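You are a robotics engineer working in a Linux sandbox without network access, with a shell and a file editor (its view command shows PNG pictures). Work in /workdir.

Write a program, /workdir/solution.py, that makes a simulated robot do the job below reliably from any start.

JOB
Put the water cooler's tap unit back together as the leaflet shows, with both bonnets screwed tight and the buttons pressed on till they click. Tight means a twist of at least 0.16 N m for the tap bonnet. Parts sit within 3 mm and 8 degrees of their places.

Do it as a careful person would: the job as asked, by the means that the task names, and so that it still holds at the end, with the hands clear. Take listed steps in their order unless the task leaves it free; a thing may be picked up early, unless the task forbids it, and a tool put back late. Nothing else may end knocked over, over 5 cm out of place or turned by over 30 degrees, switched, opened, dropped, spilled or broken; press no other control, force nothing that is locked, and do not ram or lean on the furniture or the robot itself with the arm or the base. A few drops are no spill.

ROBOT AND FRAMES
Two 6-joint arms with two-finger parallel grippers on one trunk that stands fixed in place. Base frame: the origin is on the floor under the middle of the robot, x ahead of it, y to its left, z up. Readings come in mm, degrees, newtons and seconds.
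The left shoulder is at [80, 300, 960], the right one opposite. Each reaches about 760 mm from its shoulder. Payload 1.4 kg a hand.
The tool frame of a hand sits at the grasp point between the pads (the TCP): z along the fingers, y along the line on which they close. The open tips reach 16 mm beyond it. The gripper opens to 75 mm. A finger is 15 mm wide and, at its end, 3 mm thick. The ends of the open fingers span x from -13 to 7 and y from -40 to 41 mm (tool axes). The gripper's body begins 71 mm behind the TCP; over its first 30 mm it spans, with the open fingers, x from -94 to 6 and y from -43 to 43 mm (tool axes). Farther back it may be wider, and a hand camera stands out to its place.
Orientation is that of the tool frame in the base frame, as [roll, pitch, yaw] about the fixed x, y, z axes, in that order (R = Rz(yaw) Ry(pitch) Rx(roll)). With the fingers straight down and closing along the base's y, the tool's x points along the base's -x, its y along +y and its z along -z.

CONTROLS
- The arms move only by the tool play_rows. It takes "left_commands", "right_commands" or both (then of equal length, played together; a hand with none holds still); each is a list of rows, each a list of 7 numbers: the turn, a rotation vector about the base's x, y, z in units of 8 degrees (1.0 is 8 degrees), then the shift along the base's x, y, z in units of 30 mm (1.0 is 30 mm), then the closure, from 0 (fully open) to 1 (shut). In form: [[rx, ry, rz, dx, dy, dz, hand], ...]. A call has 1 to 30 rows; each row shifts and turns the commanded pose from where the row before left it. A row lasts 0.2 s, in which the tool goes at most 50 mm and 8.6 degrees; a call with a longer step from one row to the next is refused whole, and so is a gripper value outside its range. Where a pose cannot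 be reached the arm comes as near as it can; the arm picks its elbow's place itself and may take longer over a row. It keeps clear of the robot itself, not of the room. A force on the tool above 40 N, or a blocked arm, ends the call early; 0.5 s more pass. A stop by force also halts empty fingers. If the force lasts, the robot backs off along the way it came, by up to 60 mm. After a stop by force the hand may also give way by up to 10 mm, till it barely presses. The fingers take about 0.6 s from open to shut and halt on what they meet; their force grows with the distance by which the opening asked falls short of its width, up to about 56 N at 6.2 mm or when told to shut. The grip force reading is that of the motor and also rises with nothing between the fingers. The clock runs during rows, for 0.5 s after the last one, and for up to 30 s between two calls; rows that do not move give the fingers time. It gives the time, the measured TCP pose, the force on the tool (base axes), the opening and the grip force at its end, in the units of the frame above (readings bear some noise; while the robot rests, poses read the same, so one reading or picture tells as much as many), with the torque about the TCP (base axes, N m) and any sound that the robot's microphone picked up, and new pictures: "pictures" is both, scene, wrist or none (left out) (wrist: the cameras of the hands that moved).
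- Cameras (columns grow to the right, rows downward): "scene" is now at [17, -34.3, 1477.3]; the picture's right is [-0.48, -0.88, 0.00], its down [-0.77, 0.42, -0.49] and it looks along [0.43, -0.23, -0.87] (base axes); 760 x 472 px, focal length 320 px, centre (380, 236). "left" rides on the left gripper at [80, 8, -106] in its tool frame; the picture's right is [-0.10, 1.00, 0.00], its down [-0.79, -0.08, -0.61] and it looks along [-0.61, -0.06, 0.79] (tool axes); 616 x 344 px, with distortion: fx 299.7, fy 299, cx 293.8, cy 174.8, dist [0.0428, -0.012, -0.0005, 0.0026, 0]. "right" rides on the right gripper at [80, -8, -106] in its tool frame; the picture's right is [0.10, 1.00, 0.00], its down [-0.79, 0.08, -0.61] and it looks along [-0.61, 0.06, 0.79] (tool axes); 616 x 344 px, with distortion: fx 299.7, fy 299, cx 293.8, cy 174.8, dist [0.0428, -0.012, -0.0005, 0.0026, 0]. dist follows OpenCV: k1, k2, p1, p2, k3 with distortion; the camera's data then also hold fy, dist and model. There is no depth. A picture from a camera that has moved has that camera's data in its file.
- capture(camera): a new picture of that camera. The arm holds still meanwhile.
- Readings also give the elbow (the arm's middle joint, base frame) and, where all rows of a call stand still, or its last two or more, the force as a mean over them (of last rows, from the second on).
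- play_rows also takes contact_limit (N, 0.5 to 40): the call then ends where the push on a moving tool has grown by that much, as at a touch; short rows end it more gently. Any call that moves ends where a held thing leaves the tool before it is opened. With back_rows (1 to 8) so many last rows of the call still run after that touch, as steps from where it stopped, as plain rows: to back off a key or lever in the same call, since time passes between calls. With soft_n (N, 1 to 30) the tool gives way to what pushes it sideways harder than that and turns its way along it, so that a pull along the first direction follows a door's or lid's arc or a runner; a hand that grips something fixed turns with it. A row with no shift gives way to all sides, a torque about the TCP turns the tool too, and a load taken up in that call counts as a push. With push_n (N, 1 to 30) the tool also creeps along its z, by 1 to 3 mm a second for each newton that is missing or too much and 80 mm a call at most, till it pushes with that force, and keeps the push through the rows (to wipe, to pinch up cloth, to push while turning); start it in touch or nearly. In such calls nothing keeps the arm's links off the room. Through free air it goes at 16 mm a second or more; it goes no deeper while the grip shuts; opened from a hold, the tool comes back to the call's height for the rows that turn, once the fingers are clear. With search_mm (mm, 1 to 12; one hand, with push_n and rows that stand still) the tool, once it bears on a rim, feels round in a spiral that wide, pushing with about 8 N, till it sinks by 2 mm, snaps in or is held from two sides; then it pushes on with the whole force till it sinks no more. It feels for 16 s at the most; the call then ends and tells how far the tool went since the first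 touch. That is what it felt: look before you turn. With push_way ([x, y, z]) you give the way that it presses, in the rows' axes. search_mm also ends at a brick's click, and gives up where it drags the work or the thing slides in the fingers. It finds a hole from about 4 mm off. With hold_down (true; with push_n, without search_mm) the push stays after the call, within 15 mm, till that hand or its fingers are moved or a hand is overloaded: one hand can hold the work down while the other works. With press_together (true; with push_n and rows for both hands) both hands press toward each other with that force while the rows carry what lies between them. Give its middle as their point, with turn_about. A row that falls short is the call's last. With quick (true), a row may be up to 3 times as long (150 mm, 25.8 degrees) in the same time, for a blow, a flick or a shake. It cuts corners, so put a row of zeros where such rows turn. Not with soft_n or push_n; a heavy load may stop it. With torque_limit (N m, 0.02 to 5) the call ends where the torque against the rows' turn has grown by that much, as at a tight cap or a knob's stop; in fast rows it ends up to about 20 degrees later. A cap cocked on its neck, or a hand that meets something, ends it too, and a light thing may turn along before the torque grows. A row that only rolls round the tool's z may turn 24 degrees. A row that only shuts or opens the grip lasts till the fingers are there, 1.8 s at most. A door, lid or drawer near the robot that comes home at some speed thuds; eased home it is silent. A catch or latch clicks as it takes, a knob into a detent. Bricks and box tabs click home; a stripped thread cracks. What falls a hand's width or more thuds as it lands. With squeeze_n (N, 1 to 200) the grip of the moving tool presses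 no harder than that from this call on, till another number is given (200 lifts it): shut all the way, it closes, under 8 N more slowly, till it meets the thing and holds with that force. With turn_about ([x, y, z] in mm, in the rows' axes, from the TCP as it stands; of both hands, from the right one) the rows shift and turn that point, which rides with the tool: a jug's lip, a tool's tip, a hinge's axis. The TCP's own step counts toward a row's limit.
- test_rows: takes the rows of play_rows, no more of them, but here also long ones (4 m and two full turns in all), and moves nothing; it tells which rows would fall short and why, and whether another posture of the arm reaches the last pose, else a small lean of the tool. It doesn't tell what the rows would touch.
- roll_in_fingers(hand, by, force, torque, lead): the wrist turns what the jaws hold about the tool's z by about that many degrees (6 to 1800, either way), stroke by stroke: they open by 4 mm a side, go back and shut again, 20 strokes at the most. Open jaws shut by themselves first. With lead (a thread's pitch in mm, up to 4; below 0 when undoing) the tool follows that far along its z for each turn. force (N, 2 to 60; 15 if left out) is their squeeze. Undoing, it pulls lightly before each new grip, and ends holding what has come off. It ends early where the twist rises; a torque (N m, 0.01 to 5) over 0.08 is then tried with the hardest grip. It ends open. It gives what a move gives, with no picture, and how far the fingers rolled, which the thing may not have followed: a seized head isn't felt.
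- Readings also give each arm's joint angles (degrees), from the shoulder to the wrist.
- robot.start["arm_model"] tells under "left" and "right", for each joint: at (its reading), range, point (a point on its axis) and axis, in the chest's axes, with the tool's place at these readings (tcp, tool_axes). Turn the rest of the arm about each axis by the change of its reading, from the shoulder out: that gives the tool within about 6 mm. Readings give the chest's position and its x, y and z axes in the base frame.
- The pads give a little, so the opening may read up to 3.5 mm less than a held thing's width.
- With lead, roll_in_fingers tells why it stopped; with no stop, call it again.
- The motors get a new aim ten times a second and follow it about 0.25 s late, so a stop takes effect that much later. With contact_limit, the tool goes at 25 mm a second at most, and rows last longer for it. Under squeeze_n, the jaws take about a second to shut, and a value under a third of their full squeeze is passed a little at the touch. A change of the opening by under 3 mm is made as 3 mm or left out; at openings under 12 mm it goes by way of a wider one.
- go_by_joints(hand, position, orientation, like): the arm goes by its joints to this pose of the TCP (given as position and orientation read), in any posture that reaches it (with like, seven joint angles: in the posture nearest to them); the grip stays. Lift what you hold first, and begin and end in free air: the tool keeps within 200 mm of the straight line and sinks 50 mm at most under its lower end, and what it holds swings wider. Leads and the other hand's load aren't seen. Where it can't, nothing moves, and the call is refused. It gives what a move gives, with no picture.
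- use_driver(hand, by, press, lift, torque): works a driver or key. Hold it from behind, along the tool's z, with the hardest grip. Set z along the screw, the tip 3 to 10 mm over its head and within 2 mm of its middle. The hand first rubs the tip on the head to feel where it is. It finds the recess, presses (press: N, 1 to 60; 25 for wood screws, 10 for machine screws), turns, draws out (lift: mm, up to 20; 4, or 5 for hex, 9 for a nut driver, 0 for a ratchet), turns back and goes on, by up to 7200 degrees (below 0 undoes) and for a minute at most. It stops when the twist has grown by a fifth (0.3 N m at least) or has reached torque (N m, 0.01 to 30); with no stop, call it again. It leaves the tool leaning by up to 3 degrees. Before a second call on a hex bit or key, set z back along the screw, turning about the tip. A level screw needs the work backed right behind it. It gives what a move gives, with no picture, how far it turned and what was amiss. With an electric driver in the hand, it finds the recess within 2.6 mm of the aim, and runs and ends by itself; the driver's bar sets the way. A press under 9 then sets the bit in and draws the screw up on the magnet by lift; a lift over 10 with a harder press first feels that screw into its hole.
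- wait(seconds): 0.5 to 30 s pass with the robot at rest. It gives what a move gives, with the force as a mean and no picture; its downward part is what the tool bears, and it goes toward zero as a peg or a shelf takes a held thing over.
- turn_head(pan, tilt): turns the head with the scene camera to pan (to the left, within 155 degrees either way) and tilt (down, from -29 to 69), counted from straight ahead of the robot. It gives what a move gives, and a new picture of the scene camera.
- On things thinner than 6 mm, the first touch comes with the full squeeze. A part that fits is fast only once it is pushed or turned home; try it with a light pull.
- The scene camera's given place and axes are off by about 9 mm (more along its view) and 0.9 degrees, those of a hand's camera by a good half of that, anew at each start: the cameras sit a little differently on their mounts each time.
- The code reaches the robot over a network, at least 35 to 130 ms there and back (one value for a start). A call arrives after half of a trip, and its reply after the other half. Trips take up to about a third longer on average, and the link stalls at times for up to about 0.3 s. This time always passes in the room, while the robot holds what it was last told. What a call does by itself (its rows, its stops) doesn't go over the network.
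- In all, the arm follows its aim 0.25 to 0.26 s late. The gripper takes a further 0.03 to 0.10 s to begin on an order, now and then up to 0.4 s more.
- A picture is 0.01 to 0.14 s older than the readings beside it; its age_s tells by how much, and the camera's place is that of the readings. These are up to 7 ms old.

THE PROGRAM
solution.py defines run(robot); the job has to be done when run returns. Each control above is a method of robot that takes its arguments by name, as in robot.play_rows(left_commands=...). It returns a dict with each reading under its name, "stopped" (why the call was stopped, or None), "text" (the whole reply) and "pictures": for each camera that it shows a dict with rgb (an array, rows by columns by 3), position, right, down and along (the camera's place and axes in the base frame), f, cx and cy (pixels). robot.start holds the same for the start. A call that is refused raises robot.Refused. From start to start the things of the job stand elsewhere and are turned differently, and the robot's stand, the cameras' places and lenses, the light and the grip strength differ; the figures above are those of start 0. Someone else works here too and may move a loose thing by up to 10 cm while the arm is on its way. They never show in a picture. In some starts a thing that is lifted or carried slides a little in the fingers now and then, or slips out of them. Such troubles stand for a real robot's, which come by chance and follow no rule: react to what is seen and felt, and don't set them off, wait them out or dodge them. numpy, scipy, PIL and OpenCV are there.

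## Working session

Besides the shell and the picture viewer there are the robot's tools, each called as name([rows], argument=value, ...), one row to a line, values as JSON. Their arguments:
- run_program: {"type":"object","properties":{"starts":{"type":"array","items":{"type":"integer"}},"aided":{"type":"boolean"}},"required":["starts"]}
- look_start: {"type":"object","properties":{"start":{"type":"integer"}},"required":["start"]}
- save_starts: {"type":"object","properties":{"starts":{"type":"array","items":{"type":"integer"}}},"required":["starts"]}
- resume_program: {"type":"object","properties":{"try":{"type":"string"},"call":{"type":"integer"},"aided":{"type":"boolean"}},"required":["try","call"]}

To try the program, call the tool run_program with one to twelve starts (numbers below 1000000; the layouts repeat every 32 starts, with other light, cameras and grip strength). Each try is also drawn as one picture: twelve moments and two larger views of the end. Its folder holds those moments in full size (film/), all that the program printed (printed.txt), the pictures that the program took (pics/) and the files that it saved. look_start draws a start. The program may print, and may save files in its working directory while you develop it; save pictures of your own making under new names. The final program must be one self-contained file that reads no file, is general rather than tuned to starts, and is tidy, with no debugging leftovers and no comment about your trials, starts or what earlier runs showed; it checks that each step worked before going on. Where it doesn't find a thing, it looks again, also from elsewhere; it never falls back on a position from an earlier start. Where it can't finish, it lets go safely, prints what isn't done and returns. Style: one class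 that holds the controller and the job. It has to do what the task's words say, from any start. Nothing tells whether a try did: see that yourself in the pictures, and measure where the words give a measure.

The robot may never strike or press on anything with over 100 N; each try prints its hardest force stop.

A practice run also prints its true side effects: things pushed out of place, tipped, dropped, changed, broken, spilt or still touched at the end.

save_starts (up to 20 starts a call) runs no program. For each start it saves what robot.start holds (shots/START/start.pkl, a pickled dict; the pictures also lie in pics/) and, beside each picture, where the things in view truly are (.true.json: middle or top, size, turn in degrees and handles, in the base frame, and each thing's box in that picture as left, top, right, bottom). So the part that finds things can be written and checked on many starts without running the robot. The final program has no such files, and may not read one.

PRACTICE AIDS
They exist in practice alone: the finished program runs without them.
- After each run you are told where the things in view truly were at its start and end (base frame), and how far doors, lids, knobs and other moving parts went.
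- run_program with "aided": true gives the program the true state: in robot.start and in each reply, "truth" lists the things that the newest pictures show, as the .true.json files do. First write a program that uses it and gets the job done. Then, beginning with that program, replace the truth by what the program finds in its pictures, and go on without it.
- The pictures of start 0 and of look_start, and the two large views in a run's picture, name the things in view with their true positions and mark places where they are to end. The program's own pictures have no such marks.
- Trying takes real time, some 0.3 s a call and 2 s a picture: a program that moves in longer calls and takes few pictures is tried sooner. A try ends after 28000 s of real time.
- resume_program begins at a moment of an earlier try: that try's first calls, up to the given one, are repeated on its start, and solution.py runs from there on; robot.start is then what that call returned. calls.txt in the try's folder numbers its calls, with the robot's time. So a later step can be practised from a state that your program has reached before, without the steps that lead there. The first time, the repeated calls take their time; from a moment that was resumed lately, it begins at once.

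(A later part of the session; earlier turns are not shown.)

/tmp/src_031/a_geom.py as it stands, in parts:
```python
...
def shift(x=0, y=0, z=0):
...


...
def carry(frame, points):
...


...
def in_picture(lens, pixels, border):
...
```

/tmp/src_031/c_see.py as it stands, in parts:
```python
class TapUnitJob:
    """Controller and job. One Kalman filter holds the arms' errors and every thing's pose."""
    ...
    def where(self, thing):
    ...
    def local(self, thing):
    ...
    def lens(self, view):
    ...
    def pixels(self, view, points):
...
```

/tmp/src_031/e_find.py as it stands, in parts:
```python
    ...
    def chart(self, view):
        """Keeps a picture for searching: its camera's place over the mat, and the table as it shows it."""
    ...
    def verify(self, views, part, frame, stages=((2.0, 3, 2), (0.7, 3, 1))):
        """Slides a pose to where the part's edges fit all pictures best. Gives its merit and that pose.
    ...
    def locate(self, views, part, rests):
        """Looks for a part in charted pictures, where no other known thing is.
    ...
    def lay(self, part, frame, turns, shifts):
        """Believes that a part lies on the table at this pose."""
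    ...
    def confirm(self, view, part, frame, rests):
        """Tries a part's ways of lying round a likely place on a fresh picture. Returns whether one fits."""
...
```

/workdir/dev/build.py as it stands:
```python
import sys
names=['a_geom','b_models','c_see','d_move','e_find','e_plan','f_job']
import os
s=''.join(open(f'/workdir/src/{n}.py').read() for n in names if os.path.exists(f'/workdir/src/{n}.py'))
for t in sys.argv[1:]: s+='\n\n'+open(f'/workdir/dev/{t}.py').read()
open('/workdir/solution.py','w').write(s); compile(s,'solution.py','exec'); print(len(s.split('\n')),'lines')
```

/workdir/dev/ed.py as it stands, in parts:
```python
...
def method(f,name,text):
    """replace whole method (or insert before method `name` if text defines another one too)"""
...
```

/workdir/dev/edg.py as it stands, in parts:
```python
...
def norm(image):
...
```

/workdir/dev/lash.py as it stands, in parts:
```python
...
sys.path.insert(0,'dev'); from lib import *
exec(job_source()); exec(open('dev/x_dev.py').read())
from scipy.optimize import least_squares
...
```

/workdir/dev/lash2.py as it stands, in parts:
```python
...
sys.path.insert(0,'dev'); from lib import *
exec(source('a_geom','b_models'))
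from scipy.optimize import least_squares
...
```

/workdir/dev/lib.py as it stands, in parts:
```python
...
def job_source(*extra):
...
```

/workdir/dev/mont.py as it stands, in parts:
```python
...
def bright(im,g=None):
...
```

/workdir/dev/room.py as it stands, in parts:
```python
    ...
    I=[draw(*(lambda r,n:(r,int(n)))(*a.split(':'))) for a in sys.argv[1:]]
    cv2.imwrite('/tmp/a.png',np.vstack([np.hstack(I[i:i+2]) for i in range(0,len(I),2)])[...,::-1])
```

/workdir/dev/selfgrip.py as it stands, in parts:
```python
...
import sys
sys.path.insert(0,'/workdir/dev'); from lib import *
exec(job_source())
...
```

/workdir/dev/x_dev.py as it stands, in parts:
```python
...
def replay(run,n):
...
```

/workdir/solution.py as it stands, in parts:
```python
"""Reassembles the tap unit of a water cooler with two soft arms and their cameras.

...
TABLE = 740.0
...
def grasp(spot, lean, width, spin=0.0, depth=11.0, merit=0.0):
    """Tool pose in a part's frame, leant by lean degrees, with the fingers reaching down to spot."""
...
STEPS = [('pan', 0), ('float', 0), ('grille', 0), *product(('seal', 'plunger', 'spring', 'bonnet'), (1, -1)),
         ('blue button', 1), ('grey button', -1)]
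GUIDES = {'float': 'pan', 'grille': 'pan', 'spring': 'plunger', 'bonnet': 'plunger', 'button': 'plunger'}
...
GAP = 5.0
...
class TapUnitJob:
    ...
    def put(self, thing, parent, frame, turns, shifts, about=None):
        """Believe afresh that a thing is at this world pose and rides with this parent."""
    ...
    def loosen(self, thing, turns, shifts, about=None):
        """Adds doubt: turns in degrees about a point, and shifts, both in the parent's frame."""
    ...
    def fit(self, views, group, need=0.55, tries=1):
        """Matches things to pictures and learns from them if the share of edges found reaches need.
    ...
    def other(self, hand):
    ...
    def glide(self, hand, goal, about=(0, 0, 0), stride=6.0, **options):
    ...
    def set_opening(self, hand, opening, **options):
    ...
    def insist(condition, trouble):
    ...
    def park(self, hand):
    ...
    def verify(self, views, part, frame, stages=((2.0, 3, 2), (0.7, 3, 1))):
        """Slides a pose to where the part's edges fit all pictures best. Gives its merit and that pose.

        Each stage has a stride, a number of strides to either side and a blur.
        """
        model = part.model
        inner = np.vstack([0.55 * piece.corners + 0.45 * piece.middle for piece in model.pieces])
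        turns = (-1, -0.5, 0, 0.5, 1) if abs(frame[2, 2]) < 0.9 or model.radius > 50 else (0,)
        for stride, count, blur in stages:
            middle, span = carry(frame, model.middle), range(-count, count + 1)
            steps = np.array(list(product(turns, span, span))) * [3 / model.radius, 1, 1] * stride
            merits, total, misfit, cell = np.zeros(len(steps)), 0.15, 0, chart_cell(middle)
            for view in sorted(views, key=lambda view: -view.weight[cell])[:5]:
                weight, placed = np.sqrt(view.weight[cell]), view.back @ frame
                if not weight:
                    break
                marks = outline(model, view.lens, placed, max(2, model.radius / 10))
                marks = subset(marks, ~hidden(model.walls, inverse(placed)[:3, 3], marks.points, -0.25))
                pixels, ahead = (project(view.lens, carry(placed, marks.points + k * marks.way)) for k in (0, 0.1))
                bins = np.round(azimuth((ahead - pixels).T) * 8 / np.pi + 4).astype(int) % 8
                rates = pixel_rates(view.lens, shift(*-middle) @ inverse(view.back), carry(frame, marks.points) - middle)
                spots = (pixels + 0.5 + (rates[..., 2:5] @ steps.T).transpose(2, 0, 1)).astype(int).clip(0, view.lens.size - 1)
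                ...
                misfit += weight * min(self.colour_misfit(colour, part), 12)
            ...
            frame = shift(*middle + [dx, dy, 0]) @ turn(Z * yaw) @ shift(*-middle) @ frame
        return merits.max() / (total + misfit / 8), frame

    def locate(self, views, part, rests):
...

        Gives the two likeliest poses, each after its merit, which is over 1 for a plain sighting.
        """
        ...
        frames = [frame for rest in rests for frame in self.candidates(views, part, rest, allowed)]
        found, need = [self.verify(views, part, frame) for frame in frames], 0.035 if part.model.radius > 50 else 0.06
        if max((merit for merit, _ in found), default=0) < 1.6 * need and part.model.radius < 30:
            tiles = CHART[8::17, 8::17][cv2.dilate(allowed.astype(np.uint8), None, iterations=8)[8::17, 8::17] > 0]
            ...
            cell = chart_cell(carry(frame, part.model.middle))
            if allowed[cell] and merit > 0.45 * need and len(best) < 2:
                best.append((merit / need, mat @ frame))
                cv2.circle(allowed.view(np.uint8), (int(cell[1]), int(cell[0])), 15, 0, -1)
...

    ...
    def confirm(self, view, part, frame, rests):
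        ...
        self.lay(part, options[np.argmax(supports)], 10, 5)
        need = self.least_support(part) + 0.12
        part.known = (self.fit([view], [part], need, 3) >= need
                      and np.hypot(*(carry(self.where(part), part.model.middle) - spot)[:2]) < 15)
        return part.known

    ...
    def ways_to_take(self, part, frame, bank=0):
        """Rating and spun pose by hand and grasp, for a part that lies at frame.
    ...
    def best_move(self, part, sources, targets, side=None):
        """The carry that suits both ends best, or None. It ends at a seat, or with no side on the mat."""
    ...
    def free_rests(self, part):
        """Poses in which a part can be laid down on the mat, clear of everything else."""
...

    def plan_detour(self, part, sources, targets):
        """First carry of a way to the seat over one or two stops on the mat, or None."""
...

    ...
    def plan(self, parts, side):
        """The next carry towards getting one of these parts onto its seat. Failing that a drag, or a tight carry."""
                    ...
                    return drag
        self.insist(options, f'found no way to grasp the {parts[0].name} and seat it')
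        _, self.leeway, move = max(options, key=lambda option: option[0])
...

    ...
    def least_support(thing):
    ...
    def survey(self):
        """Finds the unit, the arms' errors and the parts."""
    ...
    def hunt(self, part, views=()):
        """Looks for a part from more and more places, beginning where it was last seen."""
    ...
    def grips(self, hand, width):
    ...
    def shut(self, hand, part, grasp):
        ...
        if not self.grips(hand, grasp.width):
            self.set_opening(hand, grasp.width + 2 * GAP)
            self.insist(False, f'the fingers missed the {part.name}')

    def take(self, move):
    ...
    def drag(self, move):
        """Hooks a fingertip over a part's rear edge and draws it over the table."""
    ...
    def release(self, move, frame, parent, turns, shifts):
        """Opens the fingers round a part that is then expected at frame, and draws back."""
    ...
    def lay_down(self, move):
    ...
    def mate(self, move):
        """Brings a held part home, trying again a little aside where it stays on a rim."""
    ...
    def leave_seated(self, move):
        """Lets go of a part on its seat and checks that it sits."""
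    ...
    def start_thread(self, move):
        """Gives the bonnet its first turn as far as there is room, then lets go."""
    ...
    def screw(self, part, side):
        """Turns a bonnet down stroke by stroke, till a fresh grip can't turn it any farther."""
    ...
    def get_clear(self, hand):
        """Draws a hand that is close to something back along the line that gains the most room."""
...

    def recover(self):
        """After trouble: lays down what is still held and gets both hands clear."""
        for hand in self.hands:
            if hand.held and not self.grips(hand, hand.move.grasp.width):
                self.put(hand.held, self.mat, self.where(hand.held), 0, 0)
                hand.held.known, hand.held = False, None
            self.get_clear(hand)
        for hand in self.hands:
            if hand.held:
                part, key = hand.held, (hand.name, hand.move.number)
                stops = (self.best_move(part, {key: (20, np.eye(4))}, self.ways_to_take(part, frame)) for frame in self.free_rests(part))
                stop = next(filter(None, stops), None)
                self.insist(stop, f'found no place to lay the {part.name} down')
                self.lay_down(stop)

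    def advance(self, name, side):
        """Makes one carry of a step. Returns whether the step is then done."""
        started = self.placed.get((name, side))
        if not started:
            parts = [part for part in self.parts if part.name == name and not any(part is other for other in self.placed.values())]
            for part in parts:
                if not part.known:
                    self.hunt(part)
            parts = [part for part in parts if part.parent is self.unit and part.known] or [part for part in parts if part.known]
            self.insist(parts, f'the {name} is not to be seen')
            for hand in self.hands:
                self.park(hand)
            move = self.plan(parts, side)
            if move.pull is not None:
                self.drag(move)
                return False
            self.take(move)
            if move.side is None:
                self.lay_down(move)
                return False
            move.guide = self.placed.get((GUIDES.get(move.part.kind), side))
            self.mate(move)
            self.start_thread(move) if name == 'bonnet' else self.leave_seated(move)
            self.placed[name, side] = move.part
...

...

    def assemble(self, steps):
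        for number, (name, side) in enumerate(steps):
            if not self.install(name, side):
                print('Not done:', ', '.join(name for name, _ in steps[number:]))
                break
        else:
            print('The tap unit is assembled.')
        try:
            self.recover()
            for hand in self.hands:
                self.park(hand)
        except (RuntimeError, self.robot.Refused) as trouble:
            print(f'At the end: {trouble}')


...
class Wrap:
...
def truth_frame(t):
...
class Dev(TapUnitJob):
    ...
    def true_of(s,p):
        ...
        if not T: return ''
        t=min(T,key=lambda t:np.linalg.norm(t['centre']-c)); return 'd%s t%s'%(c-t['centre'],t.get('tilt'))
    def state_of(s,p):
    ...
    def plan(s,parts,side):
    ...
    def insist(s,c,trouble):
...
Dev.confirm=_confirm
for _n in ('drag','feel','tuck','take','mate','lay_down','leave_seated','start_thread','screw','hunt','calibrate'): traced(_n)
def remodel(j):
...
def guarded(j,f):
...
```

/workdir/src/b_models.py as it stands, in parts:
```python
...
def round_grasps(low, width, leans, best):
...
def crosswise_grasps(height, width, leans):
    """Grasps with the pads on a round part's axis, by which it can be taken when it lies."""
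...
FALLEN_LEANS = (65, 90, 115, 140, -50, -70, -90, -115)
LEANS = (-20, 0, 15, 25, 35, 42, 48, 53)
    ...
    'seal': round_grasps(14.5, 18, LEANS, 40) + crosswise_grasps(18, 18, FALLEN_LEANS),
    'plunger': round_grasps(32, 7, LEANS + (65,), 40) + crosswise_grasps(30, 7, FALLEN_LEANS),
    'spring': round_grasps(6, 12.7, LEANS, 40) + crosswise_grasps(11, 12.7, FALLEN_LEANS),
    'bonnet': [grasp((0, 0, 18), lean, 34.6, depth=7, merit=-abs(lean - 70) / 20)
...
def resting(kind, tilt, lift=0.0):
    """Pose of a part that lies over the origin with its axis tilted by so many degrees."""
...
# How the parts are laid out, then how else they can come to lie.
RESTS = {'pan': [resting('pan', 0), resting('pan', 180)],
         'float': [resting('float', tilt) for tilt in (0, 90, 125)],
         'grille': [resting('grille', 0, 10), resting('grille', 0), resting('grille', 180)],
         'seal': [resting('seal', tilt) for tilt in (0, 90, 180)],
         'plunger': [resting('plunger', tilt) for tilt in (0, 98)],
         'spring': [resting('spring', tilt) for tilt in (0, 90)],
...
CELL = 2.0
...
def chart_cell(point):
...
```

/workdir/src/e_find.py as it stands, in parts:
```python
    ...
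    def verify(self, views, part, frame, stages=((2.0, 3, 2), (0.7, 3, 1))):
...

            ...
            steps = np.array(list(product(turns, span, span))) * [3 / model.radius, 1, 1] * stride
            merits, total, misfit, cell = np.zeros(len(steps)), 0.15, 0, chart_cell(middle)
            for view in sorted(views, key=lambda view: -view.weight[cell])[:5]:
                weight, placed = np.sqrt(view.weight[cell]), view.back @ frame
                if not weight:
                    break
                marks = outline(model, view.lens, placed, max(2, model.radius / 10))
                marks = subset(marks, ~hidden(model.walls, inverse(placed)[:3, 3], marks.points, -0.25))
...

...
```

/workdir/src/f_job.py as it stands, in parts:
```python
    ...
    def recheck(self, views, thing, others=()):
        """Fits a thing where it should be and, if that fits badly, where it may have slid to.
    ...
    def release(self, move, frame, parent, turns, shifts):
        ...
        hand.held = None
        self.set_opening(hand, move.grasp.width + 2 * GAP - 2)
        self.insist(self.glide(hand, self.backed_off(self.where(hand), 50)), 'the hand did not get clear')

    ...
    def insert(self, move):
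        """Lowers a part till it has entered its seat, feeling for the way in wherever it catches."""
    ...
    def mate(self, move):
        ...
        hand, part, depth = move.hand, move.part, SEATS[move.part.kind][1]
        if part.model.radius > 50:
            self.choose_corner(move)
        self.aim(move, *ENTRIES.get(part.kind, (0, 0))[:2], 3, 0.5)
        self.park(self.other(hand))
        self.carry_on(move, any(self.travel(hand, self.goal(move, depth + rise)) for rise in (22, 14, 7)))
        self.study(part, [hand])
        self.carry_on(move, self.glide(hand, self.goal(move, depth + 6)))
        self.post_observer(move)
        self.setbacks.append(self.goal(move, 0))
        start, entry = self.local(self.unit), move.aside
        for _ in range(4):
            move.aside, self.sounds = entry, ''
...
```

```bash
cd /workdir && f=$(grep -l "109.9 234.3" runs/*/dev.txt); echo $f; grep -E "locate.*plunger|confirm.*plunger|hunt|TROUB" $f | sed -E "s/ +/ /g; s/ax\[[^]]*\]//; s/'//g" | cut -c1-140 | head -40; tail -3 $(dirname $f)/printed.txt
```

```text
runs/031_start74/dev.txt
 locate 11 plunger [(2.8, [400.0, -212.0, 766.0])]
 locate 11 plunger [(0.9, [366.0, -208.0, 766.0]), (0.8, [218.0, 365.0, 766.0])]
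 confirm False [0.44, 0.34, 0.32] plunger@mat [ -27. -187.5 0. ]  y0.0 d[-35.9 0.8 0.5] t0
 confirm False [0.24, 0.12, 0.09] plunger@mat [-175.3 385.2 0. ]  y0.0 d[-286.3 150.8 0.5] t0
 > hunt #42
 locate 16 plunger [(1.0, [167.0, 38.0, 747.0]), (0.5, [164.0, -431.0, 766.0])]
 confirm False [0.42, 0.33, 0.29, 0.26, 0.24, 0.21] plunger@mat [-226.1 58.6 0. ]  y0.0 d[-235.2 247.1 0.5] t0
 confirm False [0.44, 0.42, 0.37, 0.35, 0.28, 0.25] plunger@mat [-255.5 -410.1 10.6]  y180.0 d[-238.4 -221.8 -19.1] t0
 locate 21 plunger [(0.7, [164.0, -435.0, 766.0]), (0.6, [161.0, 20.0, 766.0])]
 confirm False [0.40, 0.40, 0.37, 0.36, 0.34, 0.34] plunger@mat [-229.3 -388.1 10.6]  y90.0 d[-238.4 -226. -19.1] t0
 confirm False [0.44, 0.44, 0.42, 0.41, 0.39, 0.38] plunger@mat [-254.5 28. 10.6]  y-150.0 d[-240.9 229.4 -19.1] t0
 locate 26 plunger [(0.5, [180.0, 398.0, 766.0]), (0.5, [489.0, 220.0, 766.0])]
 confirm False [0.56, 0.56, 0.55, 0.53, 0.34, 0.33] plunger@mat [-238.8 418. 10.6]  y180.0 d[-323.8 183.5 -19.1] t0
 confirm False [0.77, 0.77, 0.77, 0.57, 0.52, 0.48] plunger@mat [109.9 234.3 0. ]  y-1.7 d[-1.2 -0.2 0.5] t0
 locate 31 plunger [(0.6, [217.0, 368.0, 766.0]), (0.5, [180.0, 398.0, 766.0])]
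 confirm False [0.46, 0.46, 0.44, 0.37, 0.33, 0.29] plunger@mat [-201.5 388.1 10.6]  y180.0 d[-286.6 153.7 -19.1] t0
 confirm False [0.47, 0.40, 0.40, 0.39, 0.38, 0.33] plunger@mat [-225.6 395.3 10.6]  y-120.0 d[-323.9 183.7 -19.1] t0
 locate 36 plunger [(0.6, [233.0, 385.0, 747.0]), (0.5, [180.0, 398.0, 766.0])]
 confirm True [0.72, 0.67, 0.42, 0.41, 0.37, 0.35] plunger@mat [-128.5 401.4 10.6]  y-1.4 d[-266.2 167.9 -19.1] t0
 TROUBLE #680 the grille did not go home
 TROUBLE #683 the way with the grille is blocked
 TROUBLE #684 the way with the grille is blocked
 TROUBLE #684 the way with the grille is blocked
 TROUBLE #684 the way with the grille is blocked
 TROUBLE #684 the way with the grille is blocked
 TROUBLE #684 the way with the grille is blocked
 TROUBLE #684 the way with the grille is blocked
 TROUBLE #684 the way with the grille is blocked
 TROUBLE #684 the way with the grille is blocked
 TROUBLE #684 the way with the grille is blocked
Not done: grille, seal, seal, plunger, plunger, spring, spring, bonnet, bonnet, blue button, grey button
At the end: the way with the grille is blocked
calls 684 cpu 142
```

```bash
cd /workdir && grep -n -B1 -A1 "109.9 234.3" runs/031_start74/dev.txt | cut -c1-100; ls runs/031_start74/o00*.jpg runs/031_start74/o01[0-2]*.jpg | sed 's/.*o0*//; s/.jpg//' | tr '\n' ' '; export OMP_NUM_THREADS=1; cat > /tmp/t.py <<'E'
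import sys
sys.path.insert(0,'/workdir/dev'); from lib import *
exec(job_source())
def log(*a): pass
ims=[]
for f in sorted(glob.glob('/workdir/runs/031_start74/v0*.pkl')):
    n=int(f[-8:-4])
    if n>125: break
    j,v,d=replay('031_start74',n); j.shots=[]
    u=j.pixels(v,carry(j.where(j.mat),[[110,234,26]]))[0]
    if in_picture(j.lens(v),u[None],5)[0]:
        im=np.pad(bright(v.rgb),((60,60),(60,60),(0,0)))[int(u[1]):int(u[1])+120,int(u[0]):int(u[0])+120]
        if d['name']!='scene': im=im[::-1,::-1]
        im=cv2.resize(im,None,fx=2.4,fy=2.4,interpolation=cv2.INTER_CUBIC); cv2.putText(im,'%d %s'%(n,d['name']),(4,18),0,.6,(255,255,0),2); ims.append(im)
ims=ims[:15]+[ims[0]*0]*(15-len(ims))
cv2.imwrite('/tmp/a.png',np.vstack([np.hstack(ims[i:i+5]) for i in (0,5,10)])[...,::-1])
E
rm -f /tmp/a.png; python3 /tmp/t.py
```

```text
29-  confirm False ['0.56', '0.56', '0.55', '0.53', '0.34', '0.33'] plunger@mat [-238.8  418.    10.
30:  confirm False ['0.77', '0.77', '0.77', '0.57', '0.52', '0.48'] plunger@mat [109.9 234.3   0. ] 
31-  locate 31 plunger [(0.6, [217.0, 368.0, 766.0]), (0.5, [180.0, 398.0, 766.0])]
3 5 7 10 12 14 16 18 20 23 25 27 29 31 33 36 38 42 44 46 48 51 54 57 59 61 64 68 71 73 75 78 81 83 86 88 92 99 102 104 106 109 114 120 122 
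```

View /tmp/a.png

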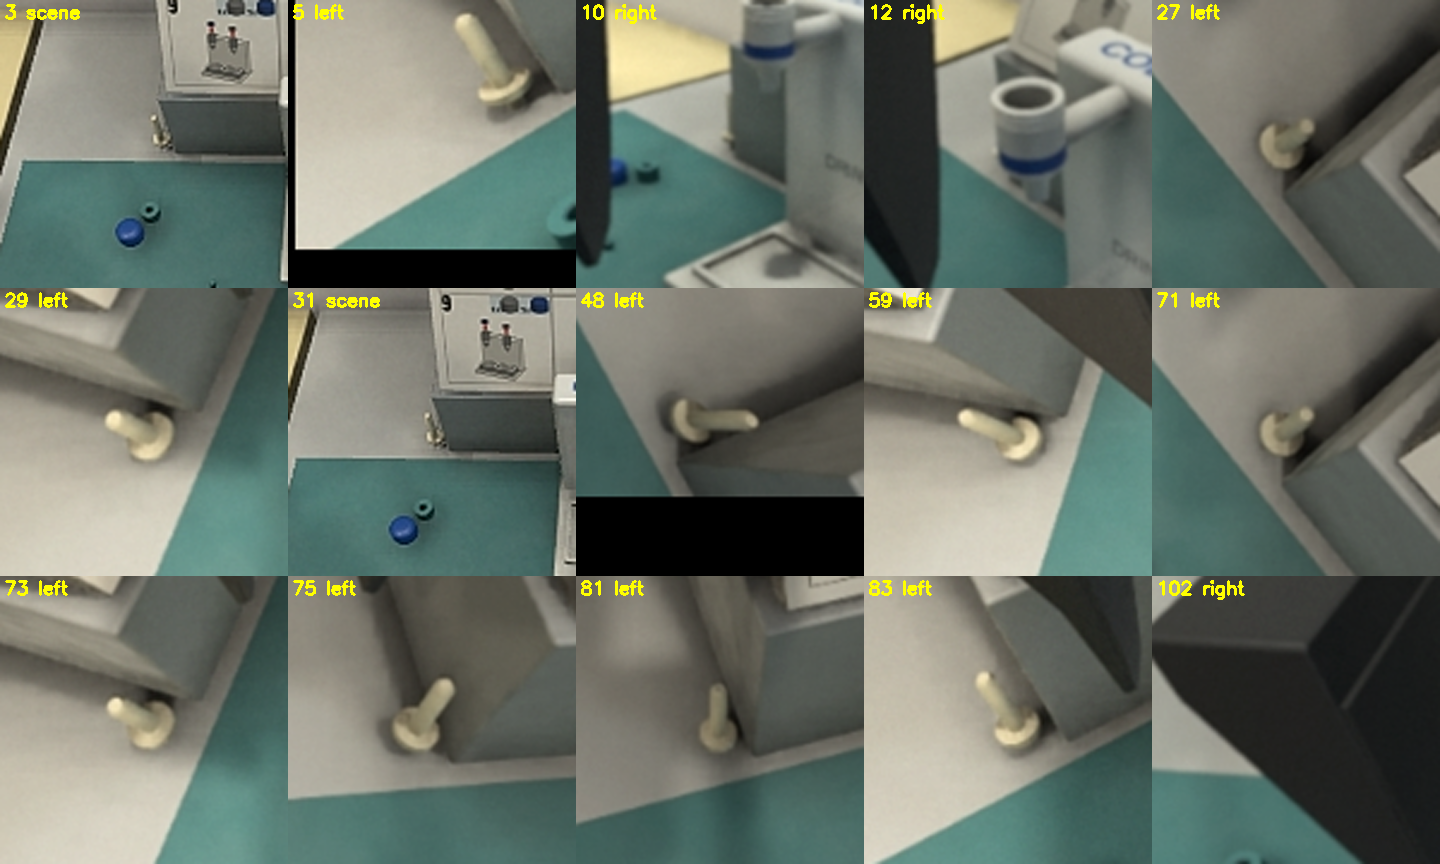

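```bash
cd /workdir && export OMP_NUM_THREADS=1 OPENBLAS_NUM_THREADS=1; cat dev/smoke.py; cat > /tmp/t.py <<'E'
import sys
sys.path.insert(0,'/workdir/dev'); from lib import *
exec(job_source())
def log(*a): pass
V=[]
for n in (14,16,18,20,23,25,27,29,31):
    j,v,d=replay('031_start74',n); j.shots=[]; j.recheck([v],j.unit,[j.mat]); V.append(j.chart(v))
c=chart_cell(np.array([110,234,0.]))
print([round(v.weight[c],2) for v in V])
p=[p for p in j.parts if p.name=='plunger'][1]
print(j.verify(V,p,shift(110,234))[0]/.06)
for v in V: print(v.chart[c],end=' ')
E
python3 /tmp/t.py
```

```text
import sys,resource
sys.path.insert(0,'/workdir/dev'); from lib import *
exec(job_source())
def log(*a): print(*a)
run=sys.argv[1]; N=[int(f[-8:-4]) for f in sorted(glob.glob('/workdir/runs/%s/v*.pkl'%run))][5:14]; V=[]
for n in N:
    j,v,d=replay(run,n); j.fit([v],[j.unit,j.mat],.5); V.append(j.chart(v))
for p in j.parts:
    f=j.locate(V,p,RESTS[p.kind][:1])
    if f: j.lay(p,f[0][1],3,1.5)
print(resource.getrusage(0).ru_maxrss/1e3,'MB',time.process_time())
[0.0, 0.0, 0.0, 0.0, 0.0, 0.0, 0.91, 0.79, 0.0]
2.8472709661240203
[ 0.1 -0.   0. ] [ 0.3  0.4 -0.2] [ 0.2  0.4 -0.3] [-0.7  0.3 -0. ] [ 0.   0.3 -0.2] [-0.1  0.4 -0.4] [-0.1  0.3 -0.3] [ 0.3  0.4 -0.3] [-0.1  0.4 -0.4] 
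```

```bash
cd /workdir && export OMP_NUM_THREADS=1 OPENBLAS_NUM_THREADS=1; cat > /tmp/e3.py <<'E'
import sys; sys.path.insert(0,'dev'); from ed import *
sub('e_find',"""            merits, total, misfit, cell = np.zeros(len(steps)), 0.15, 0, chart_cell(middle)
            for view in sorted(views, key=lambda view: -view.weight[cell])[:5]:
                weight, placed = np.sqrt(view.weight[cell]), view.back @ frame
                if not weight:
                    break
""","""            merits, total, misfit, reach = np.zeros(len(steps)), 0.15, 0, int(stride * count / CELL)
            cells = tuple(slice(max(index - reach, 0), index + reach + 1) for index in chart_cell(middle))
            for view in sorted(views, key=lambda view: -view.weight[cells].max())[:5]:
                weight, placed = np.sqrt(view.weight[cells].max()), view.back @ frame
                if not weight:
                    break
""")
sub('b_models',"""    'plunger': round_grasps(32, 7, LEANS + (65,), 40) + crosswise_grasps(30, 7, FALLEN_LEANS),
""","""    'plunger': round_grasps(32, 7, LEANS + (65,), 40) + crosswise_grasps(30, 7, FALLEN_LEANS[:3])
    + crosswise_grasps(42, 7, FALLEN_LEANS[3:]),
""")
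sub('b_models',"RESTS = {'pan': [resting('pan', 0), resting('pan', 180)],","RESTS = {'pan': [resting('pan', 0)],")
sub('b_models',"[resting('grille', 0, 10), resting('grille', 0), resting('grille', 180)]","[resting('grille', 0, 10), resting('grille', 0)]")
E
python3 /tmp/e3.py; python3 dev/selfgrip.py | grep plunger; cat > /tmp/t.py <<'E'
import sys
sys.path.insert(0,'/workdir/dev'); from lib import *
exec(job_source())
def log(*a): print(*a)
def views(run,ns):
    V=[]
    for n in ns:
        j,v,d=replay(run,n); j.shots=[]; j.recheck([v],j.unit,[j.mat]); V.append(j.chart(v))
    return j,V
def have(run,a,b): return [n for n in [int(f[-8:-4]) for f in sorted(glob.glob('/workdir/runs/%s/v*.pkl'%run))] if a<=n<=b]
j,V=views('031_start74',(14,16,18,20,23,25,27,29,31))
for p in j.parts:
    t=time.process_time(); f=j.locate(V,p,RESTS[p.kind][:1])
    if f: j.lay(p,f[0][1],3,1.5)
for run,a,b,spot in (('031_start64',427,440,(-63,248)),('031_start64',462,475,(75,-218)),('031_start74',76,88,(-128,401))):
    N=have(run,a,b); j,V=views(run,N); print(run,N)
    p=[p for p in j.parts if p.name=='plunger' and not p.known][0]
    for v in V[-2:]:
        ok=TapUnitJob.confirm(j,v,p,j.where(j.mat)@shift(*spot)@RESTS['plunger'][1],RESTS['plunger'])
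        print(ok,j.local(p)[:3,3],[round(j.verify(W,p,j.local(p),((0.7,1,1),))[0]/.06,2) for W in (V,[v])])
        p.known=False
E
python3 /tmp/t.py 2>&1 | cut -c1-150
```

```text
plunger 7 -20:7/7 0:7/7 15:7/7 25:7/7 35:7/7 42:7/7 48:7/7 53:7/7 65:7/7 65:7/7 90:7/7 115:7/7 140:7/7 -50:7/7 -70:7/7 -90:7/7 -115:13/16
locate 9 blue button [(2.4, [396.0, 232.0, 748.0])]
locate 9 seal [(2.6, [310.0, 221.0, 751.0]), (2.6, [340.0, -370.0, 751.0])]
locate 9 seal [(2.6, [340.0, -370.0, 751.0]), (0.9, [366.0, -165.0, 751.0])]
locate 9 float [(2.1, [367.0, -165.0, 752.0]), (0.8, [402.0, -209.0, 752.0])]
locate 9 grille [(1.7, [228.0, -126.0, 754.0]), (0.6, [229.0, -69.0, 754.0])]
locate 9 pan [(2.2, [246.0, 64.0, 752.0]), (1.1, [161.0, -1.0, 752.0])]
locate 9 bonnet [(2.1, [235.0, 236.0, 757.0]), (1.9, [211.0, -354.0, 757.0])]
locate 9 bonnet [(1.9, [211.0, -354.0, 757.0]), (0.5, [161.0, 39.0, 757.0])]
locate 9 plunger [(2.8, [400.0, -212.0, 766.0])]
locate 9 plunger [(2.8, [504.0, 214.0, 766.0]), (0.9, [366.0, -208.0, 766.0])]
locate 9 grey button [(2.1, [173.0, 78.0, 748.0]), (0.8, [441.0, -409.0, 748.0])]
locate 9 spring [(2.2, [365.0, -207.0, 749.0]), (2.1, [468.0, -264.0, 749.0])]
locate 9 spring [(2.1, [468.0, -264.0, 749.0]), (0.9, [482.0, -135.0, 749.0])]
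031_start64 [428, 431, 433, 435, 439]
True [-58.9 260.   10.5] [0.37, 0.64]
False [-63.4 248.7  10.6] [1.84, 2.37]
031_start64 [464, 467, 469, 471, 474]
False [  48.8 -218.    10.6] [0.0, 0.0]
True [ 103.9 -229.2   10.6] [0.0, 0.0]
031_start74 [78, 81, 83, 86, 88]
False [-154.2  401.    10.6] [0.1, 0.0]
False [-154.2  401.    10.6] [0.1, 0.0]
```

```bash
cd /workdir && export OMP_NUM_THREADS=1 OPENBLAS_NUM_THREADS=1; cat > /tmp/e4.py <<'E'
import sys; sys.path.insert(0,'dev'); from ed import *
sub('b_models',"crosswise_grasps(42, 7, FALLEN_LEANS[3:]),","crosswise_grasps(42, 7, FALLEN_LEANS[3:7]),")
sub('e_find',"""        Each stage has a stride, a number of strides to either side and a blur.
""","""        Each stage has a stride, a number of strides to either side and a blur. A plain sighting has a merit over 1.
""")
sub('e_find',"return merits.max() / (total + misfit / 8), frame","return merits.max() / (total + misfit / 8) / (0.035 if model.radius > 50 else 0.06), frame")
sub('e_find',"Gives the two likeliest poses, each after its merit, which is over 1 for a plain sighting.","Gives the two likeliest poses, each after its merit.")
sub('e_find',"found, need = [self.verify(views, part, frame) for frame in frames], 0.035 if part.model.radius > 50 else 0.06","found = [self.verify(views, part, frame) for frame in frames]")
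sub('e_find',"< 1.6 * need and","< 1.6 and")
sub('e_find',"merit > 0.45 * need and","merit > 0.45 and")
sub('e_find',"best.append((merit / need, mat @ frame))","best.append((merit, mat @ frame))")
sub('e_find',"""        need = self.least_support(part) + 0.12
        part.known = (self.fit([view], [part], need, 3) >= need
                      and np.hypot(*(carry(self.where(part), part.model.middle) - spot)[:2]) < 15)
        return part.known""","""        if part.model.radius > 50:
            self.loosen(part, (6, 6, 0), (0, 0, 4))
        need = self.least_support(part) + 0.12
        fits = self.fit([view], [part], need, 3) >= need
        others = [self.middle(other) for other in self.parts if other.known and other.parent is self.mat and other is not part]
        part.known = (fits and self.verify([view], part, self.local(part), ((0.7, 1, 1),))[0] > 0.9
                      and all(np.linalg.norm(self.middle(part) - other) > 8 for other in others))
        return part.known

    def middle(self, thing):
        return carry(self.where(thing), thing.model.middle)""")
sub('f_job',"self.set_opening(hand, grasp.width + 2 * GAP)\n            self.insist(False","self.set_opening(hand, max(hand.opening + 3, grasp.width) + 2 * GAP)\n            self.insist(False")
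sub('e_plan',"""        self.insist(options, f'found no way to grasp""","""        for part in parts:
            part.known = bool(options) or part.parent is self.unit
        self.insist(options, f'found no way to grasp""")
sub('e_plan',"""    def plan_detour(self""",'''    def plan_stop(self, hand):
        """A carry that lays down what a hand holds, or None."""
        part, held = hand.held, {(hand.name, hand.move.number): (20, np.eye(4))}
        for self.leeway, frame in product((0, 3), self.free_rests(part)):
            stop = self.best_move(part, held, self.ways_to_take(part, frame))
            if stop:
                return stop
        return None

    def plan_detour(self''')
method('f_job','recover','''    def recover(self):
        """After trouble: gets both hands clear, and lays down what is still held if there is a place for it."""
        for hand in self.hands:
            if hand.held and not self.grips(hand, hand.move.grasp.width):
                self.put(hand.held, self.mat, self.where(hand.held), 0, 0)
                hand.held.known, hand.held = False, None
                self.set_opening(hand, hand.opening + 2 * GAP)
            self.get_clear(hand)
        for hand in self.hands:
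            if hand.held:
                self.park(self.other(hand))
                stop = self.plan_stop(hand)
                if stop:
                    self.lay_down(stop)

    def let_go(self, hand):
        """Last resort for a held part: straight down till it rests on something."""
        drop = carry(self.where(hand.held), hand.held.model.corners)[:, 2].min() - TABLE
        self.glide(hand, shift(z=-drop) @ self.where(hand), learn=0, contact_limit=6)
        self.release(hand.move, self.where(hand.held), self.mat, 0, 0)

    def fetch(self, name, side):
        """Takes a part for a step. Gives the carry that it is on, or None where it had to be dragged free first."""
        parts = [part for part in self.parts if part.name == name and not any(part is other for other in self.placed.values())]
        for part in parts:
            if not part.known:
                self.hunt(part)
        parts = [part for part in parts if part.parent is self.unit and part.known] or [part for part in parts if part.known]
        self.insist(parts, f'the {name} is not to be seen')
        for hand in self.hands:
            self.park(hand)
        move = self.plan(parts, side)
        if move.pull is not None:
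            self.drag(move)
            return None
        self.take(move)
        return move
''')
method('f_job','advance','''    def advance(self, name, side):
        """Makes one carry of a step. Returns whether the step is then done."""
        if (name, side) not in self.placed:
            move = next((hand.move for hand in self.hands if hand.held), None) or self.fetch(name, side)
            if move and move.side is None:
                self.lay_down(move)
            if not move or move.side is None:
                return False
            move.guide = self.placed.get((GUIDES.get(move.part.kind), side))
            self.mate(move)
            self.start_thread(move) if name == 'bonnet' else self.leave_seated(move)
            self.placed[name, side] = move.part
        if name == 'bonnet':
            self.screw(self.placed[name, side], side)
        return True
''')
method('f_job','assemble','''    def assemble(self, steps):
        for number, (name, side) in enumerate(steps):
            if not self.install(name, side):
                print('Not done:', ', '.join(name for name, _ in steps[number:]))
                break
        else:
            print('The tap unit is assembled.')
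        self.attempt(self.recover)
        for hand in self.hands:
            if hand.held:
                self.attempt(self.let_go, hand)
            self.attempt(self.park, hand)
''')
method('f_job','install','''    def attempt(self, action, *arguments):
        """Gives what the action gives, or None where it runs into trouble."""
        try:
            return action(*arguments)
        except (RuntimeError, self.robot.Refused) as trouble:
            print(f'Trouble: {trouble}')
            return None

    def install(self, name, side):
        self.setbacks.clear()
        return any(self.attempt(self.advance, name, side) for _ in range(14))
''')
sub('f_job','''        """Makes one carry of a step. Returns whether the step is then done."""
''','''        """Makes one carry of a step. Returns whether the step is then done."""
        self.recover()
        if not self.surveyed:
            self.survey()
''')
sub('dev/x_dev',"return 'd%s t%s'%(c-t['centre'],t.get('tilt'))","U=[t for t in s.robot.truth if t['name']=='cooler tap unit']; u=(s.where(s.unit)-truth_frame(U[0]))[:3,3] if U and np.linalg.norm((c-s.where(s.unit)[:3,3])[:2])<80 else 0\n        return 'd%s t%s'%(c-t['centre']-u,t.get('tilt'))")
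sub('dev/x_dev',"('drag','feel',","('drag','slot_in','feel',")
E
python3 /tmp/e4.py; cat > dev/x_e1.py <<'E'
KEEP=False
def run(robot):
    j=Dev(Wrap(robot)); guarded(j,lambda: j.assemble(STEPS[:3]))
E
python3 dev/build.py x_dev x_e1; python3 dev/smoke.py 031_start74 | tail -4; python3 dev/layouts.py 10 0; python3 -m pyflakes solution.py 2>/dev/null | head
```

```text
2212 lines
locate 9 grey button [(2.1, [173.0, 78.0, 748.0]), (0.8, [441.0, -409.0, 748.0])]
locate 9 spring [(2.2, [365.0, -207.0, 749.0]), (2.1, [468.0, -264.0, 749.0])]
locate 9 spring [(2.1, [468.0, -264.0, 749.0]), (0.9, [482.0, -135.0, 749.0])]
344.936 MB 13.501450186
10 [394. -20.] gril:L bonn:D grey:absent 19s
```

```bash
cd /workdir && cat > /tmp/e5.py <<'E'
import sys; sys.path.insert(0,'dev'); from ed import *
sub('f_job',"""                self.put(hand.held, self.mat, self.where(hand.held), 0, 0)
                hand.held.known, hand.held = False, None
                self.set_opening(hand, hand.opening + 2 * GAP)
""","""                if hand.opening > 1.5:
                    self.let_go(hand)
                self.put(hand.move.part, self.mat, self.where(hand.move.part), 0, 0)
                hand.move.part.known, hand.held = False, None
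""")
sub('f_job',"self.set_opening(hand, move.grasp.width + 2 * GAP - 2)","self.set_opening(hand, max(hand.opening, move.grasp.width) + 2 * GAP - 2)")
E
python3 /tmp/e5.py; python3 dev/build.py x_dev x_e1; rm -f runs/02[1-8]*/v*.pkl
```

```text
2213 lines
```

run_program(starts=[68,71,74,69,77], aided=true)

```text
start 68: the program ran to its end; ended at 474 s after 280 calls; force stops 0; side effects: none; picture: runs/032_start68/film.png
truly, at the start (base frame, mm): tap seal middle [478.0, 256.0, 751.0], turned -165.0 degrees; tap plunger middle [594.0, 126.0, 766.0], turned -175.0 degrees; tap seal middle [477.0, -241.0, 751.0], turned -98.0 degrees; tap plunger middle [372.0, -50.0, 766.0], turned -142.0 degrees; tap spring middle [557.0, -337.0, 748.0], turned 134.0 degrees; drip pan middle [428.0, 107.0, 752.0], turned 63.0 degrees; drip float middle [508.0, -363.0, 752.0], turned -90.0 degrees; drip grille middle [435.0, -125.0, 755.0], turned -90.0 degrees; tap bonnet middle [561.0, 210.0, 757.0], turned 167.0 degrees; blue tap button middle [752.0, 217.0, 748.0], turned 32.0 degrees; tap bonnet middle [604.0, -180.0, 757.0], turned -79.0 degrees; grey tap button middle [700.0, -254.0, 748.0], turned -9.0 degrees; cup tube middle [458.0, -515.0, 805.0], turned -90.0 degrees; cup tube middle [602.0, -515.0, 805.0], turned -90.0 degrees; cooler tap unit middle [610.0, -20.0, 829.0], turned -90.0 degrees
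truly, at the end (base frame, mm): tap seal middle [478.0, 256.0, 751.0], turned -165.0 degrees; tap plunger middle [594.0, 126.0, 766.0], turned -175.0 degrees; tap seal middle [477.0, -241.0, 751.0], turned -98.0 degrees; tap plunger middle [372.0, -50.0, 766.0], turned -142.0 degrees; tap spring middle [557.0, -337.0, 748.0], turned 134.0 degrees; drip pan middle [592.0, -20.0, 764.0], turned 90.0 degrees; drip float middle [592.0, -21.0, 768.0], turned -88.0 degrees; drip grille middle [592.0, -20.0, 775.0], turned -90.0 degrees; tap bonnet middle [561.0, 210.0, 757.0], turned 167.0 degrees; blue tap button middle [752.0, 217.0, 748.0], turned 32.0 degrees; tap bonnet middle [604.0, -180.0, 757.0], turned -79.0 degrees; grey tap button middle [700.0, -254.0, 748.0], turned -9.0 degrees; cup tube middle [458.0, -515.0, 805.0], turned -90.0 degrees; yellow lead middle [318.0, 525.0, 743.0]; yellow plug middle [439.0, 477.0, 745.0], turned -90.0 degrees; yellow plug middle [439.0, 573.0, 745.0], turned -90.0 degrees
Trouble: the grille slipped out
The tap unit is assembled.
calls 280 cpu 59

start 71: the program ran to its end; ended at 436 s after 314 calls; force stops 0; side effects: none; picture: runs/032_start71/film.png
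truly, at the start (base frame, mm): tap seal middle [282.0, 137.0, 751.0], turned -93.0 degrees; tap plunger middle [284.0, 66.0, 766.0], turned -11.0 degrees; tap spring middle [308.0, 2.0, 748.0], turned 158.0 degrees; tap seal middle [258.0, -328.0, 751.0], turned 96.0 degrees; tap plunger middle [472.0, -152.0, 766.0], turned 60.0 degrees; tap spring middle [380.0, -349.0, 748.0], turned 129.0 degrees; drip pan middle [208.0, 64.0, 752.0], turned -85.0 degrees; drip float middle [306.0, -385.0, 752.0], turned 165.0 degrees; drip grille middle [236.0, -125.0, 755.0], turned -87.0 degrees; tap bonnet middle [390.0, 302.0, 757.0], turned -164.0 degrees; blue tap button middle [314.0, 239.0, 748.0], turned -27.0 degrees; tap bonnet middle [526.0, -268.0, 757.0], turned -66.0 degrees; grey tap button middle [424.0, -277.0, 748.0], turned 78.0 degrees; cooler tap unit middle [410.0, -20.0, 829.0], turned -90.0 degrees; tap unit leaflet middle [594.0, -20.0, 973.0], turned -90.0 degrees
truly, at the end (base frame, mm): tap seal middle [282.0, 137.0, 751.0], turned -93.0 degrees; tap plunger middle [284.0, 66.0, 766.0], turned -11.0 degrees; tap spring middle [308.0, 2.0, 748.0], turned 158.0 degrees; tap plunger middle [472.0, -152.0, 766.0], turned 60.0 degrees; drip pan middle [392.0, -19.0, 764.0], turned -90.0 degrees; drip float middle [392.0, -19.0, 768.0], turned -125.0 degrees; drip grille middle [236.0, -125.0, 755.0], turned -87.0 degrees; tap bonnet middle [390.0, 302.0, 757.0], turned -164.0 degrees; blue tap button middle [314.0, 239.0, 748.0], turned -27.0 degrees; tap bonnet middle [526.0, -268.0, 757.0], turned -66.0 degrees; grey tap button middle [424.0, -277.0, 748.0], turned 78.0 degrees; cooler tap unit middle [410.0, -20.0, 829.0], turned -90.0 degrees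; tap unit leaflet middle [594.0, -20.0, 973.0], turned -90.0 degrees; yellow plug middle [239.0, 477.0, 745.0], turned -90.0 degrees; yellow plug middle [239.0, 573.0, 745.0], turned -90.0 degrees; green plug middle [236.0, 637.0, 745.0], turned -90.0 degrees
Trouble: the right hand did not get out of the way
Trouble: the right hand did not get out of the way
Trouble: the right hand did not get out of the way
Trouble: the right hand did not get out of the way
Trouble: the right hand did not get out of the way
Trouble: the right hand did not get out of the way
Trouble: the right hand did not get out of the way
Trouble: the right hand did not get out of the way
Trouble: the right hand did not get out of the way
Trouble: the right hand did not get out of the way
Trouble: the right hand did not get out of the way
Trouble: the right hand did not get out of the way
Trouble: the right hand did not get out of the way
Trouble: the right hand did not get out of the way
Not done: grille
Trouble: the right hand did not get out of the way
calls 314 cpu 134

start 74: the program ran to its end; ended at 733 s after 359 calls; force stops 0; side effects: none; picture: runs/032_start74/film.png
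truly, at the start (base frame, mm): tap seal middle [310.0, 221.0, 751.0], turned 165.0 degrees; tap plunger middle [504.0, 214.0, 766.0], turned 139.0 degrees; tap spring middle [366.0, -206.0, 748.0], turned 85.0 degrees; tap seal middle [341.0, -369.0, 751.0], turned -155.0 degrees; tap plunger middle [402.0, -209.0, 766.0], turned -92.0 degrees; tap spring middle [468.0, -263.0, 748.0], turned 135.0 degrees; drip pan middle [247.0, 64.0, 752.0], turned 88.0 degrees; drip float middle [368.0, -164.0, 752.0], turned 80.0 degrees; drip grille middle [229.0, -125.0, 755.0], turned -90.0 degrees; tap bonnet middle [236.0, 237.0, 757.0], turned -80.0 degrees; blue tap button middle [397.0, 232.0, 748.0], turned 26.0 degrees; tap bonnet middle [211.0, -354.0, 757.0], turned 16.0 degrees; cooler tap unit middle [410.0, -20.0, 829.0], turned -90.0 degrees; tap unit leaflet middle [594.0, -20.0, 973.0], turned -90.0 degrees; yellow plug middle [239.0, 477.0, 745.0], turned -90.0 degrees
truly, at the end (base frame, mm): tap seal middle [310.0, 221.0, 751.0], turned 165.0 degrees; tap plunger middle [504.0, 214.0, 766.0], turned 139.0 degrees; tap spring middle [366.0, -206.0, 748.0], turned 85.0 degrees; tap seal middle [341.0, -369.0, 751.0], turned -155.0 degrees; tap plunger middle [402.0, -209.0, 766.0], turned -92.0 degrees; tap spring middle [468.0, -263.0, 748.0], turned 135.0 degrees; drip pan middle [391.0, -20.0, 764.0], turned 90.0 degrees; drip float middle [391.0, -21.0, 768.0], turned 120.0 degrees; drip grille middle [391.0, -20.0, 775.0], turned -90.0 degrees; tap bonnet middle [236.0, 237.0, 757.0], turned -80.0 degrees; blue tap button middle [397.0, 232.0, 748.0], turned 26.0 degrees; tap bonnet middle [211.0, -354.0, 757.0], turned 16.0 degrees; cup tube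 middle [258.0, -515.0, 805.0], turned -90.0 degrees; cup tube middle [402.0, -515.0, 805.0], turned -90.0 degrees; yellow plug middle [239.0, 477.0, 745.0], turned -90.0 degrees; yellow plug middle [239.0, 573.0, 745.0], turned -90.0 degrees
Trouble: the way with the grille is blocked
Trouble: found no way to grasp the grille and seat it
Trouble: the way with the grille is blocked
The tap unit is assembled.
calls 359 cpu 115

start 69: the program ran to its end; ended at 520 s after 345 calls; force stops 0; side effects: none; picture: runs/032_start69/film.png
truly, at the start (base frame, mm): tap plunger middle [367.0, 177.0, 766.0], turned -30.0 degrees; tap spring middle [371.0, 278.0, 748.0], turned 115.0 degrees; tap seal middle [418.0, -218.0, 751.0], turned 115.0 degrees; tap plunger middle [463.0, -163.0, 766.0], turned 124.0 degrees; tap spring middle [575.0, -334.0, 748.0], turned -3.0 degrees; drip pan middle [238.0, 104.0, 752.0], turned 105.0 degrees; drip float middle [414.0, -174.0, 752.0], turned -179.0 degrees; drip grille middle [235.0, -125.0, 755.0], turned -90.0 degrees; tap bonnet middle [455.0, 235.0, 757.0], turned 86.0 degrees; blue tap button middle [415.0, 326.0, 748.0], turned -79.0 degrees; tap bonnet middle [517.0, -286.0, 757.0], turned 70.0 degrees; grey tap button middle [404.0, -411.0, 748.0], turned 37.0 degrees; cooler tap unit middle [410.0, -20.0, 829.0], turned -90.0 degrees; tap unit leaflet middle [592.0, -17.0, 973.0], turned -91.0 degrees; cup tube middle [258.0, -515.0, 805.0], turned -90.0 degrees; cup tube middle [402.0, -515.0, 805.0], turned -90.0 degrees
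truly, at the end (base frame, mm): tap seal middle [589.0, 265.0, 751.0], turned 25.0 degrees; tap plunger middle [367.0, 177.0, 766.0], turned -30.0 degrees; tap spring middle [371.0, 278.0, 748.0], turned 115.0 degrees; tap seal middle [418.0, -218.0, 751.0], turned 115.0 degrees; tap plunger middle [463.0, -163.0, 766.0], turned 124.0 degrees; tap spring middle [575.0, -334.0, 748.0], turned -3.0 degrees; drip pan middle [392.0, -20.0, 764.0], turned 90.0 degrees; drip float middle [392.0, -21.0, 768.0], turned -175.0 degrees; drip grille middle [392.0, -20.0, 775.0], turned -90.0 degrees; tap bonnet middle [455.0, 235.0, 757.0], turned 86.0 degrees; blue tap button middle [415.0, 326.0, 748.0], turned -79.0 degrees; tap bonnet middle [517.0, -286.0, 757.0], turned 70.0 degrees; grey tap button middle [404.0, -411.0, 748.0], turned 37.0 degrees; cup tube middle [258.0, -515.0, 805.0], turned -90.0 degrees; cup tube middle [402.0, -515.0, 805.0], turned -90.0 degrees; yellow plug middle [239.0, 477.0, 745.0], turned -90.0 degrees
Trouble: the float did not go home
The tap unit is assembled.
calls 345 cpu 64

start 77: the program ran to its end; ended at 607 s after 282 calls; force stops 0; side effects: none; picture: runs/032_start77/film.png
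truly, at the start (base frame, mm): tap seal middle [294.0, 161.0, 751.0], turned 107.0 degrees; tap plunger middle [340.0, 359.0, 766.0], turned -88.0 degrees; tap spring middle [313.0, 201.0, 748.0], turned 58.0 degrees; tap seal middle [384.0, -110.0, 751.0], turned -95.0 degrees; tap plunger middle [318.0, -293.0, 766.0], turned 20.0 degrees; tap spring middle [331.0, -203.0, 748.0], turned -22.0 degrees; drip pan middle [231.0, 274.0, 752.0], turned -85.0 degrees; drip float middle [331.0, -118.0, 752.0], turned 54.0 degrees; drip grille middle [235.0, -75.0, 755.0], turned -90.0 degrees; tap bonnet middle [270.0, 88.0, 757.0], turned -161.0 degrees; blue tap button middle [412.0, 292.0, 748.0], turned -41.0 degrees; tap bonnet middle [507.0, -367.0, 757.0], turned 96.0 degrees; grey tap button middle [265.0, -206.0, 748.0], turned -19.0 degrees; cooler tap unit middle [410.0, 30.0, 829.0], turned -90.0 degrees; tap unit leaflet middle [594.0, 30.0, 973.0], turned -90.0 degrees; cup tube middle [258.0, -465.0, 805.0], turned -90.0 degrees
truly, at the end (base frame, mm): tap seal middle [294.0, 161.0, 751.0], turned 107.0 degrees; tap plunger middle [340.0, 359.0, 766.0], turned -88.0 degrees; tap spring middle [313.0, 201.0, 748.0], turned 58.0 degrees; tap seal middle [384.0, -110.0, 751.0], turned -95.0 degrees; tap plunger middle [318.0, -293.0, 766.0], turned 20.0 degrees; tap spring middle [331.0, -203.0, 748.0], turned -22.0 degrees; drip pan middle [228.0, 317.0, 752.0], turned -90.0 degrees; drip float middle [331.0, -118.0, 752.0], turned 54.0 degrees; drip grille middle [235.0, -75.0, 755.0], turned -90.0 degrees; tap bonnet middle [270.0, 88.0, 757.0], turned -161.0 degrees; blue tap button middle [412.0, 292.0, 748.0], turned -41.0 degrees; tap bonnet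 middle [507.0, -367.0, 757.0], turned 96.0 degrees; grey tap button middle [265.0, -206.0, 748.0], turned -19.0 degrees; cup tube middle [258.0, -465.0, 805.0], turned -90.0 degrees; cup tube middle [402.0, -465.0, 805.0], turned -90.0 degrees; yellow plug middle [239.0, 527.0, 745.0], turned -90.0 degrees
Trouble: the hand did not reach the pan
Trouble: the hand did not reach the pan
Trouble: the hand did not reach the pan
Trouble: the hand did not reach the pan
Trouble: the hand did not reach the pan
Trouble: the hand did not reach the pan
Trouble: the hand did not reach the pan
Trouble: the hand did not reach the pan
Trouble: the hand did not reach the pan
Trouble: the pan has moved
Trouble: the hand did not reach the pan
Trouble: the way to the pan is blocked
Trouble: the way to the pan is blocked
Trouble: the way to the pan is blocked
Not done: pan, float, grille
calls 282 cpu 71
```

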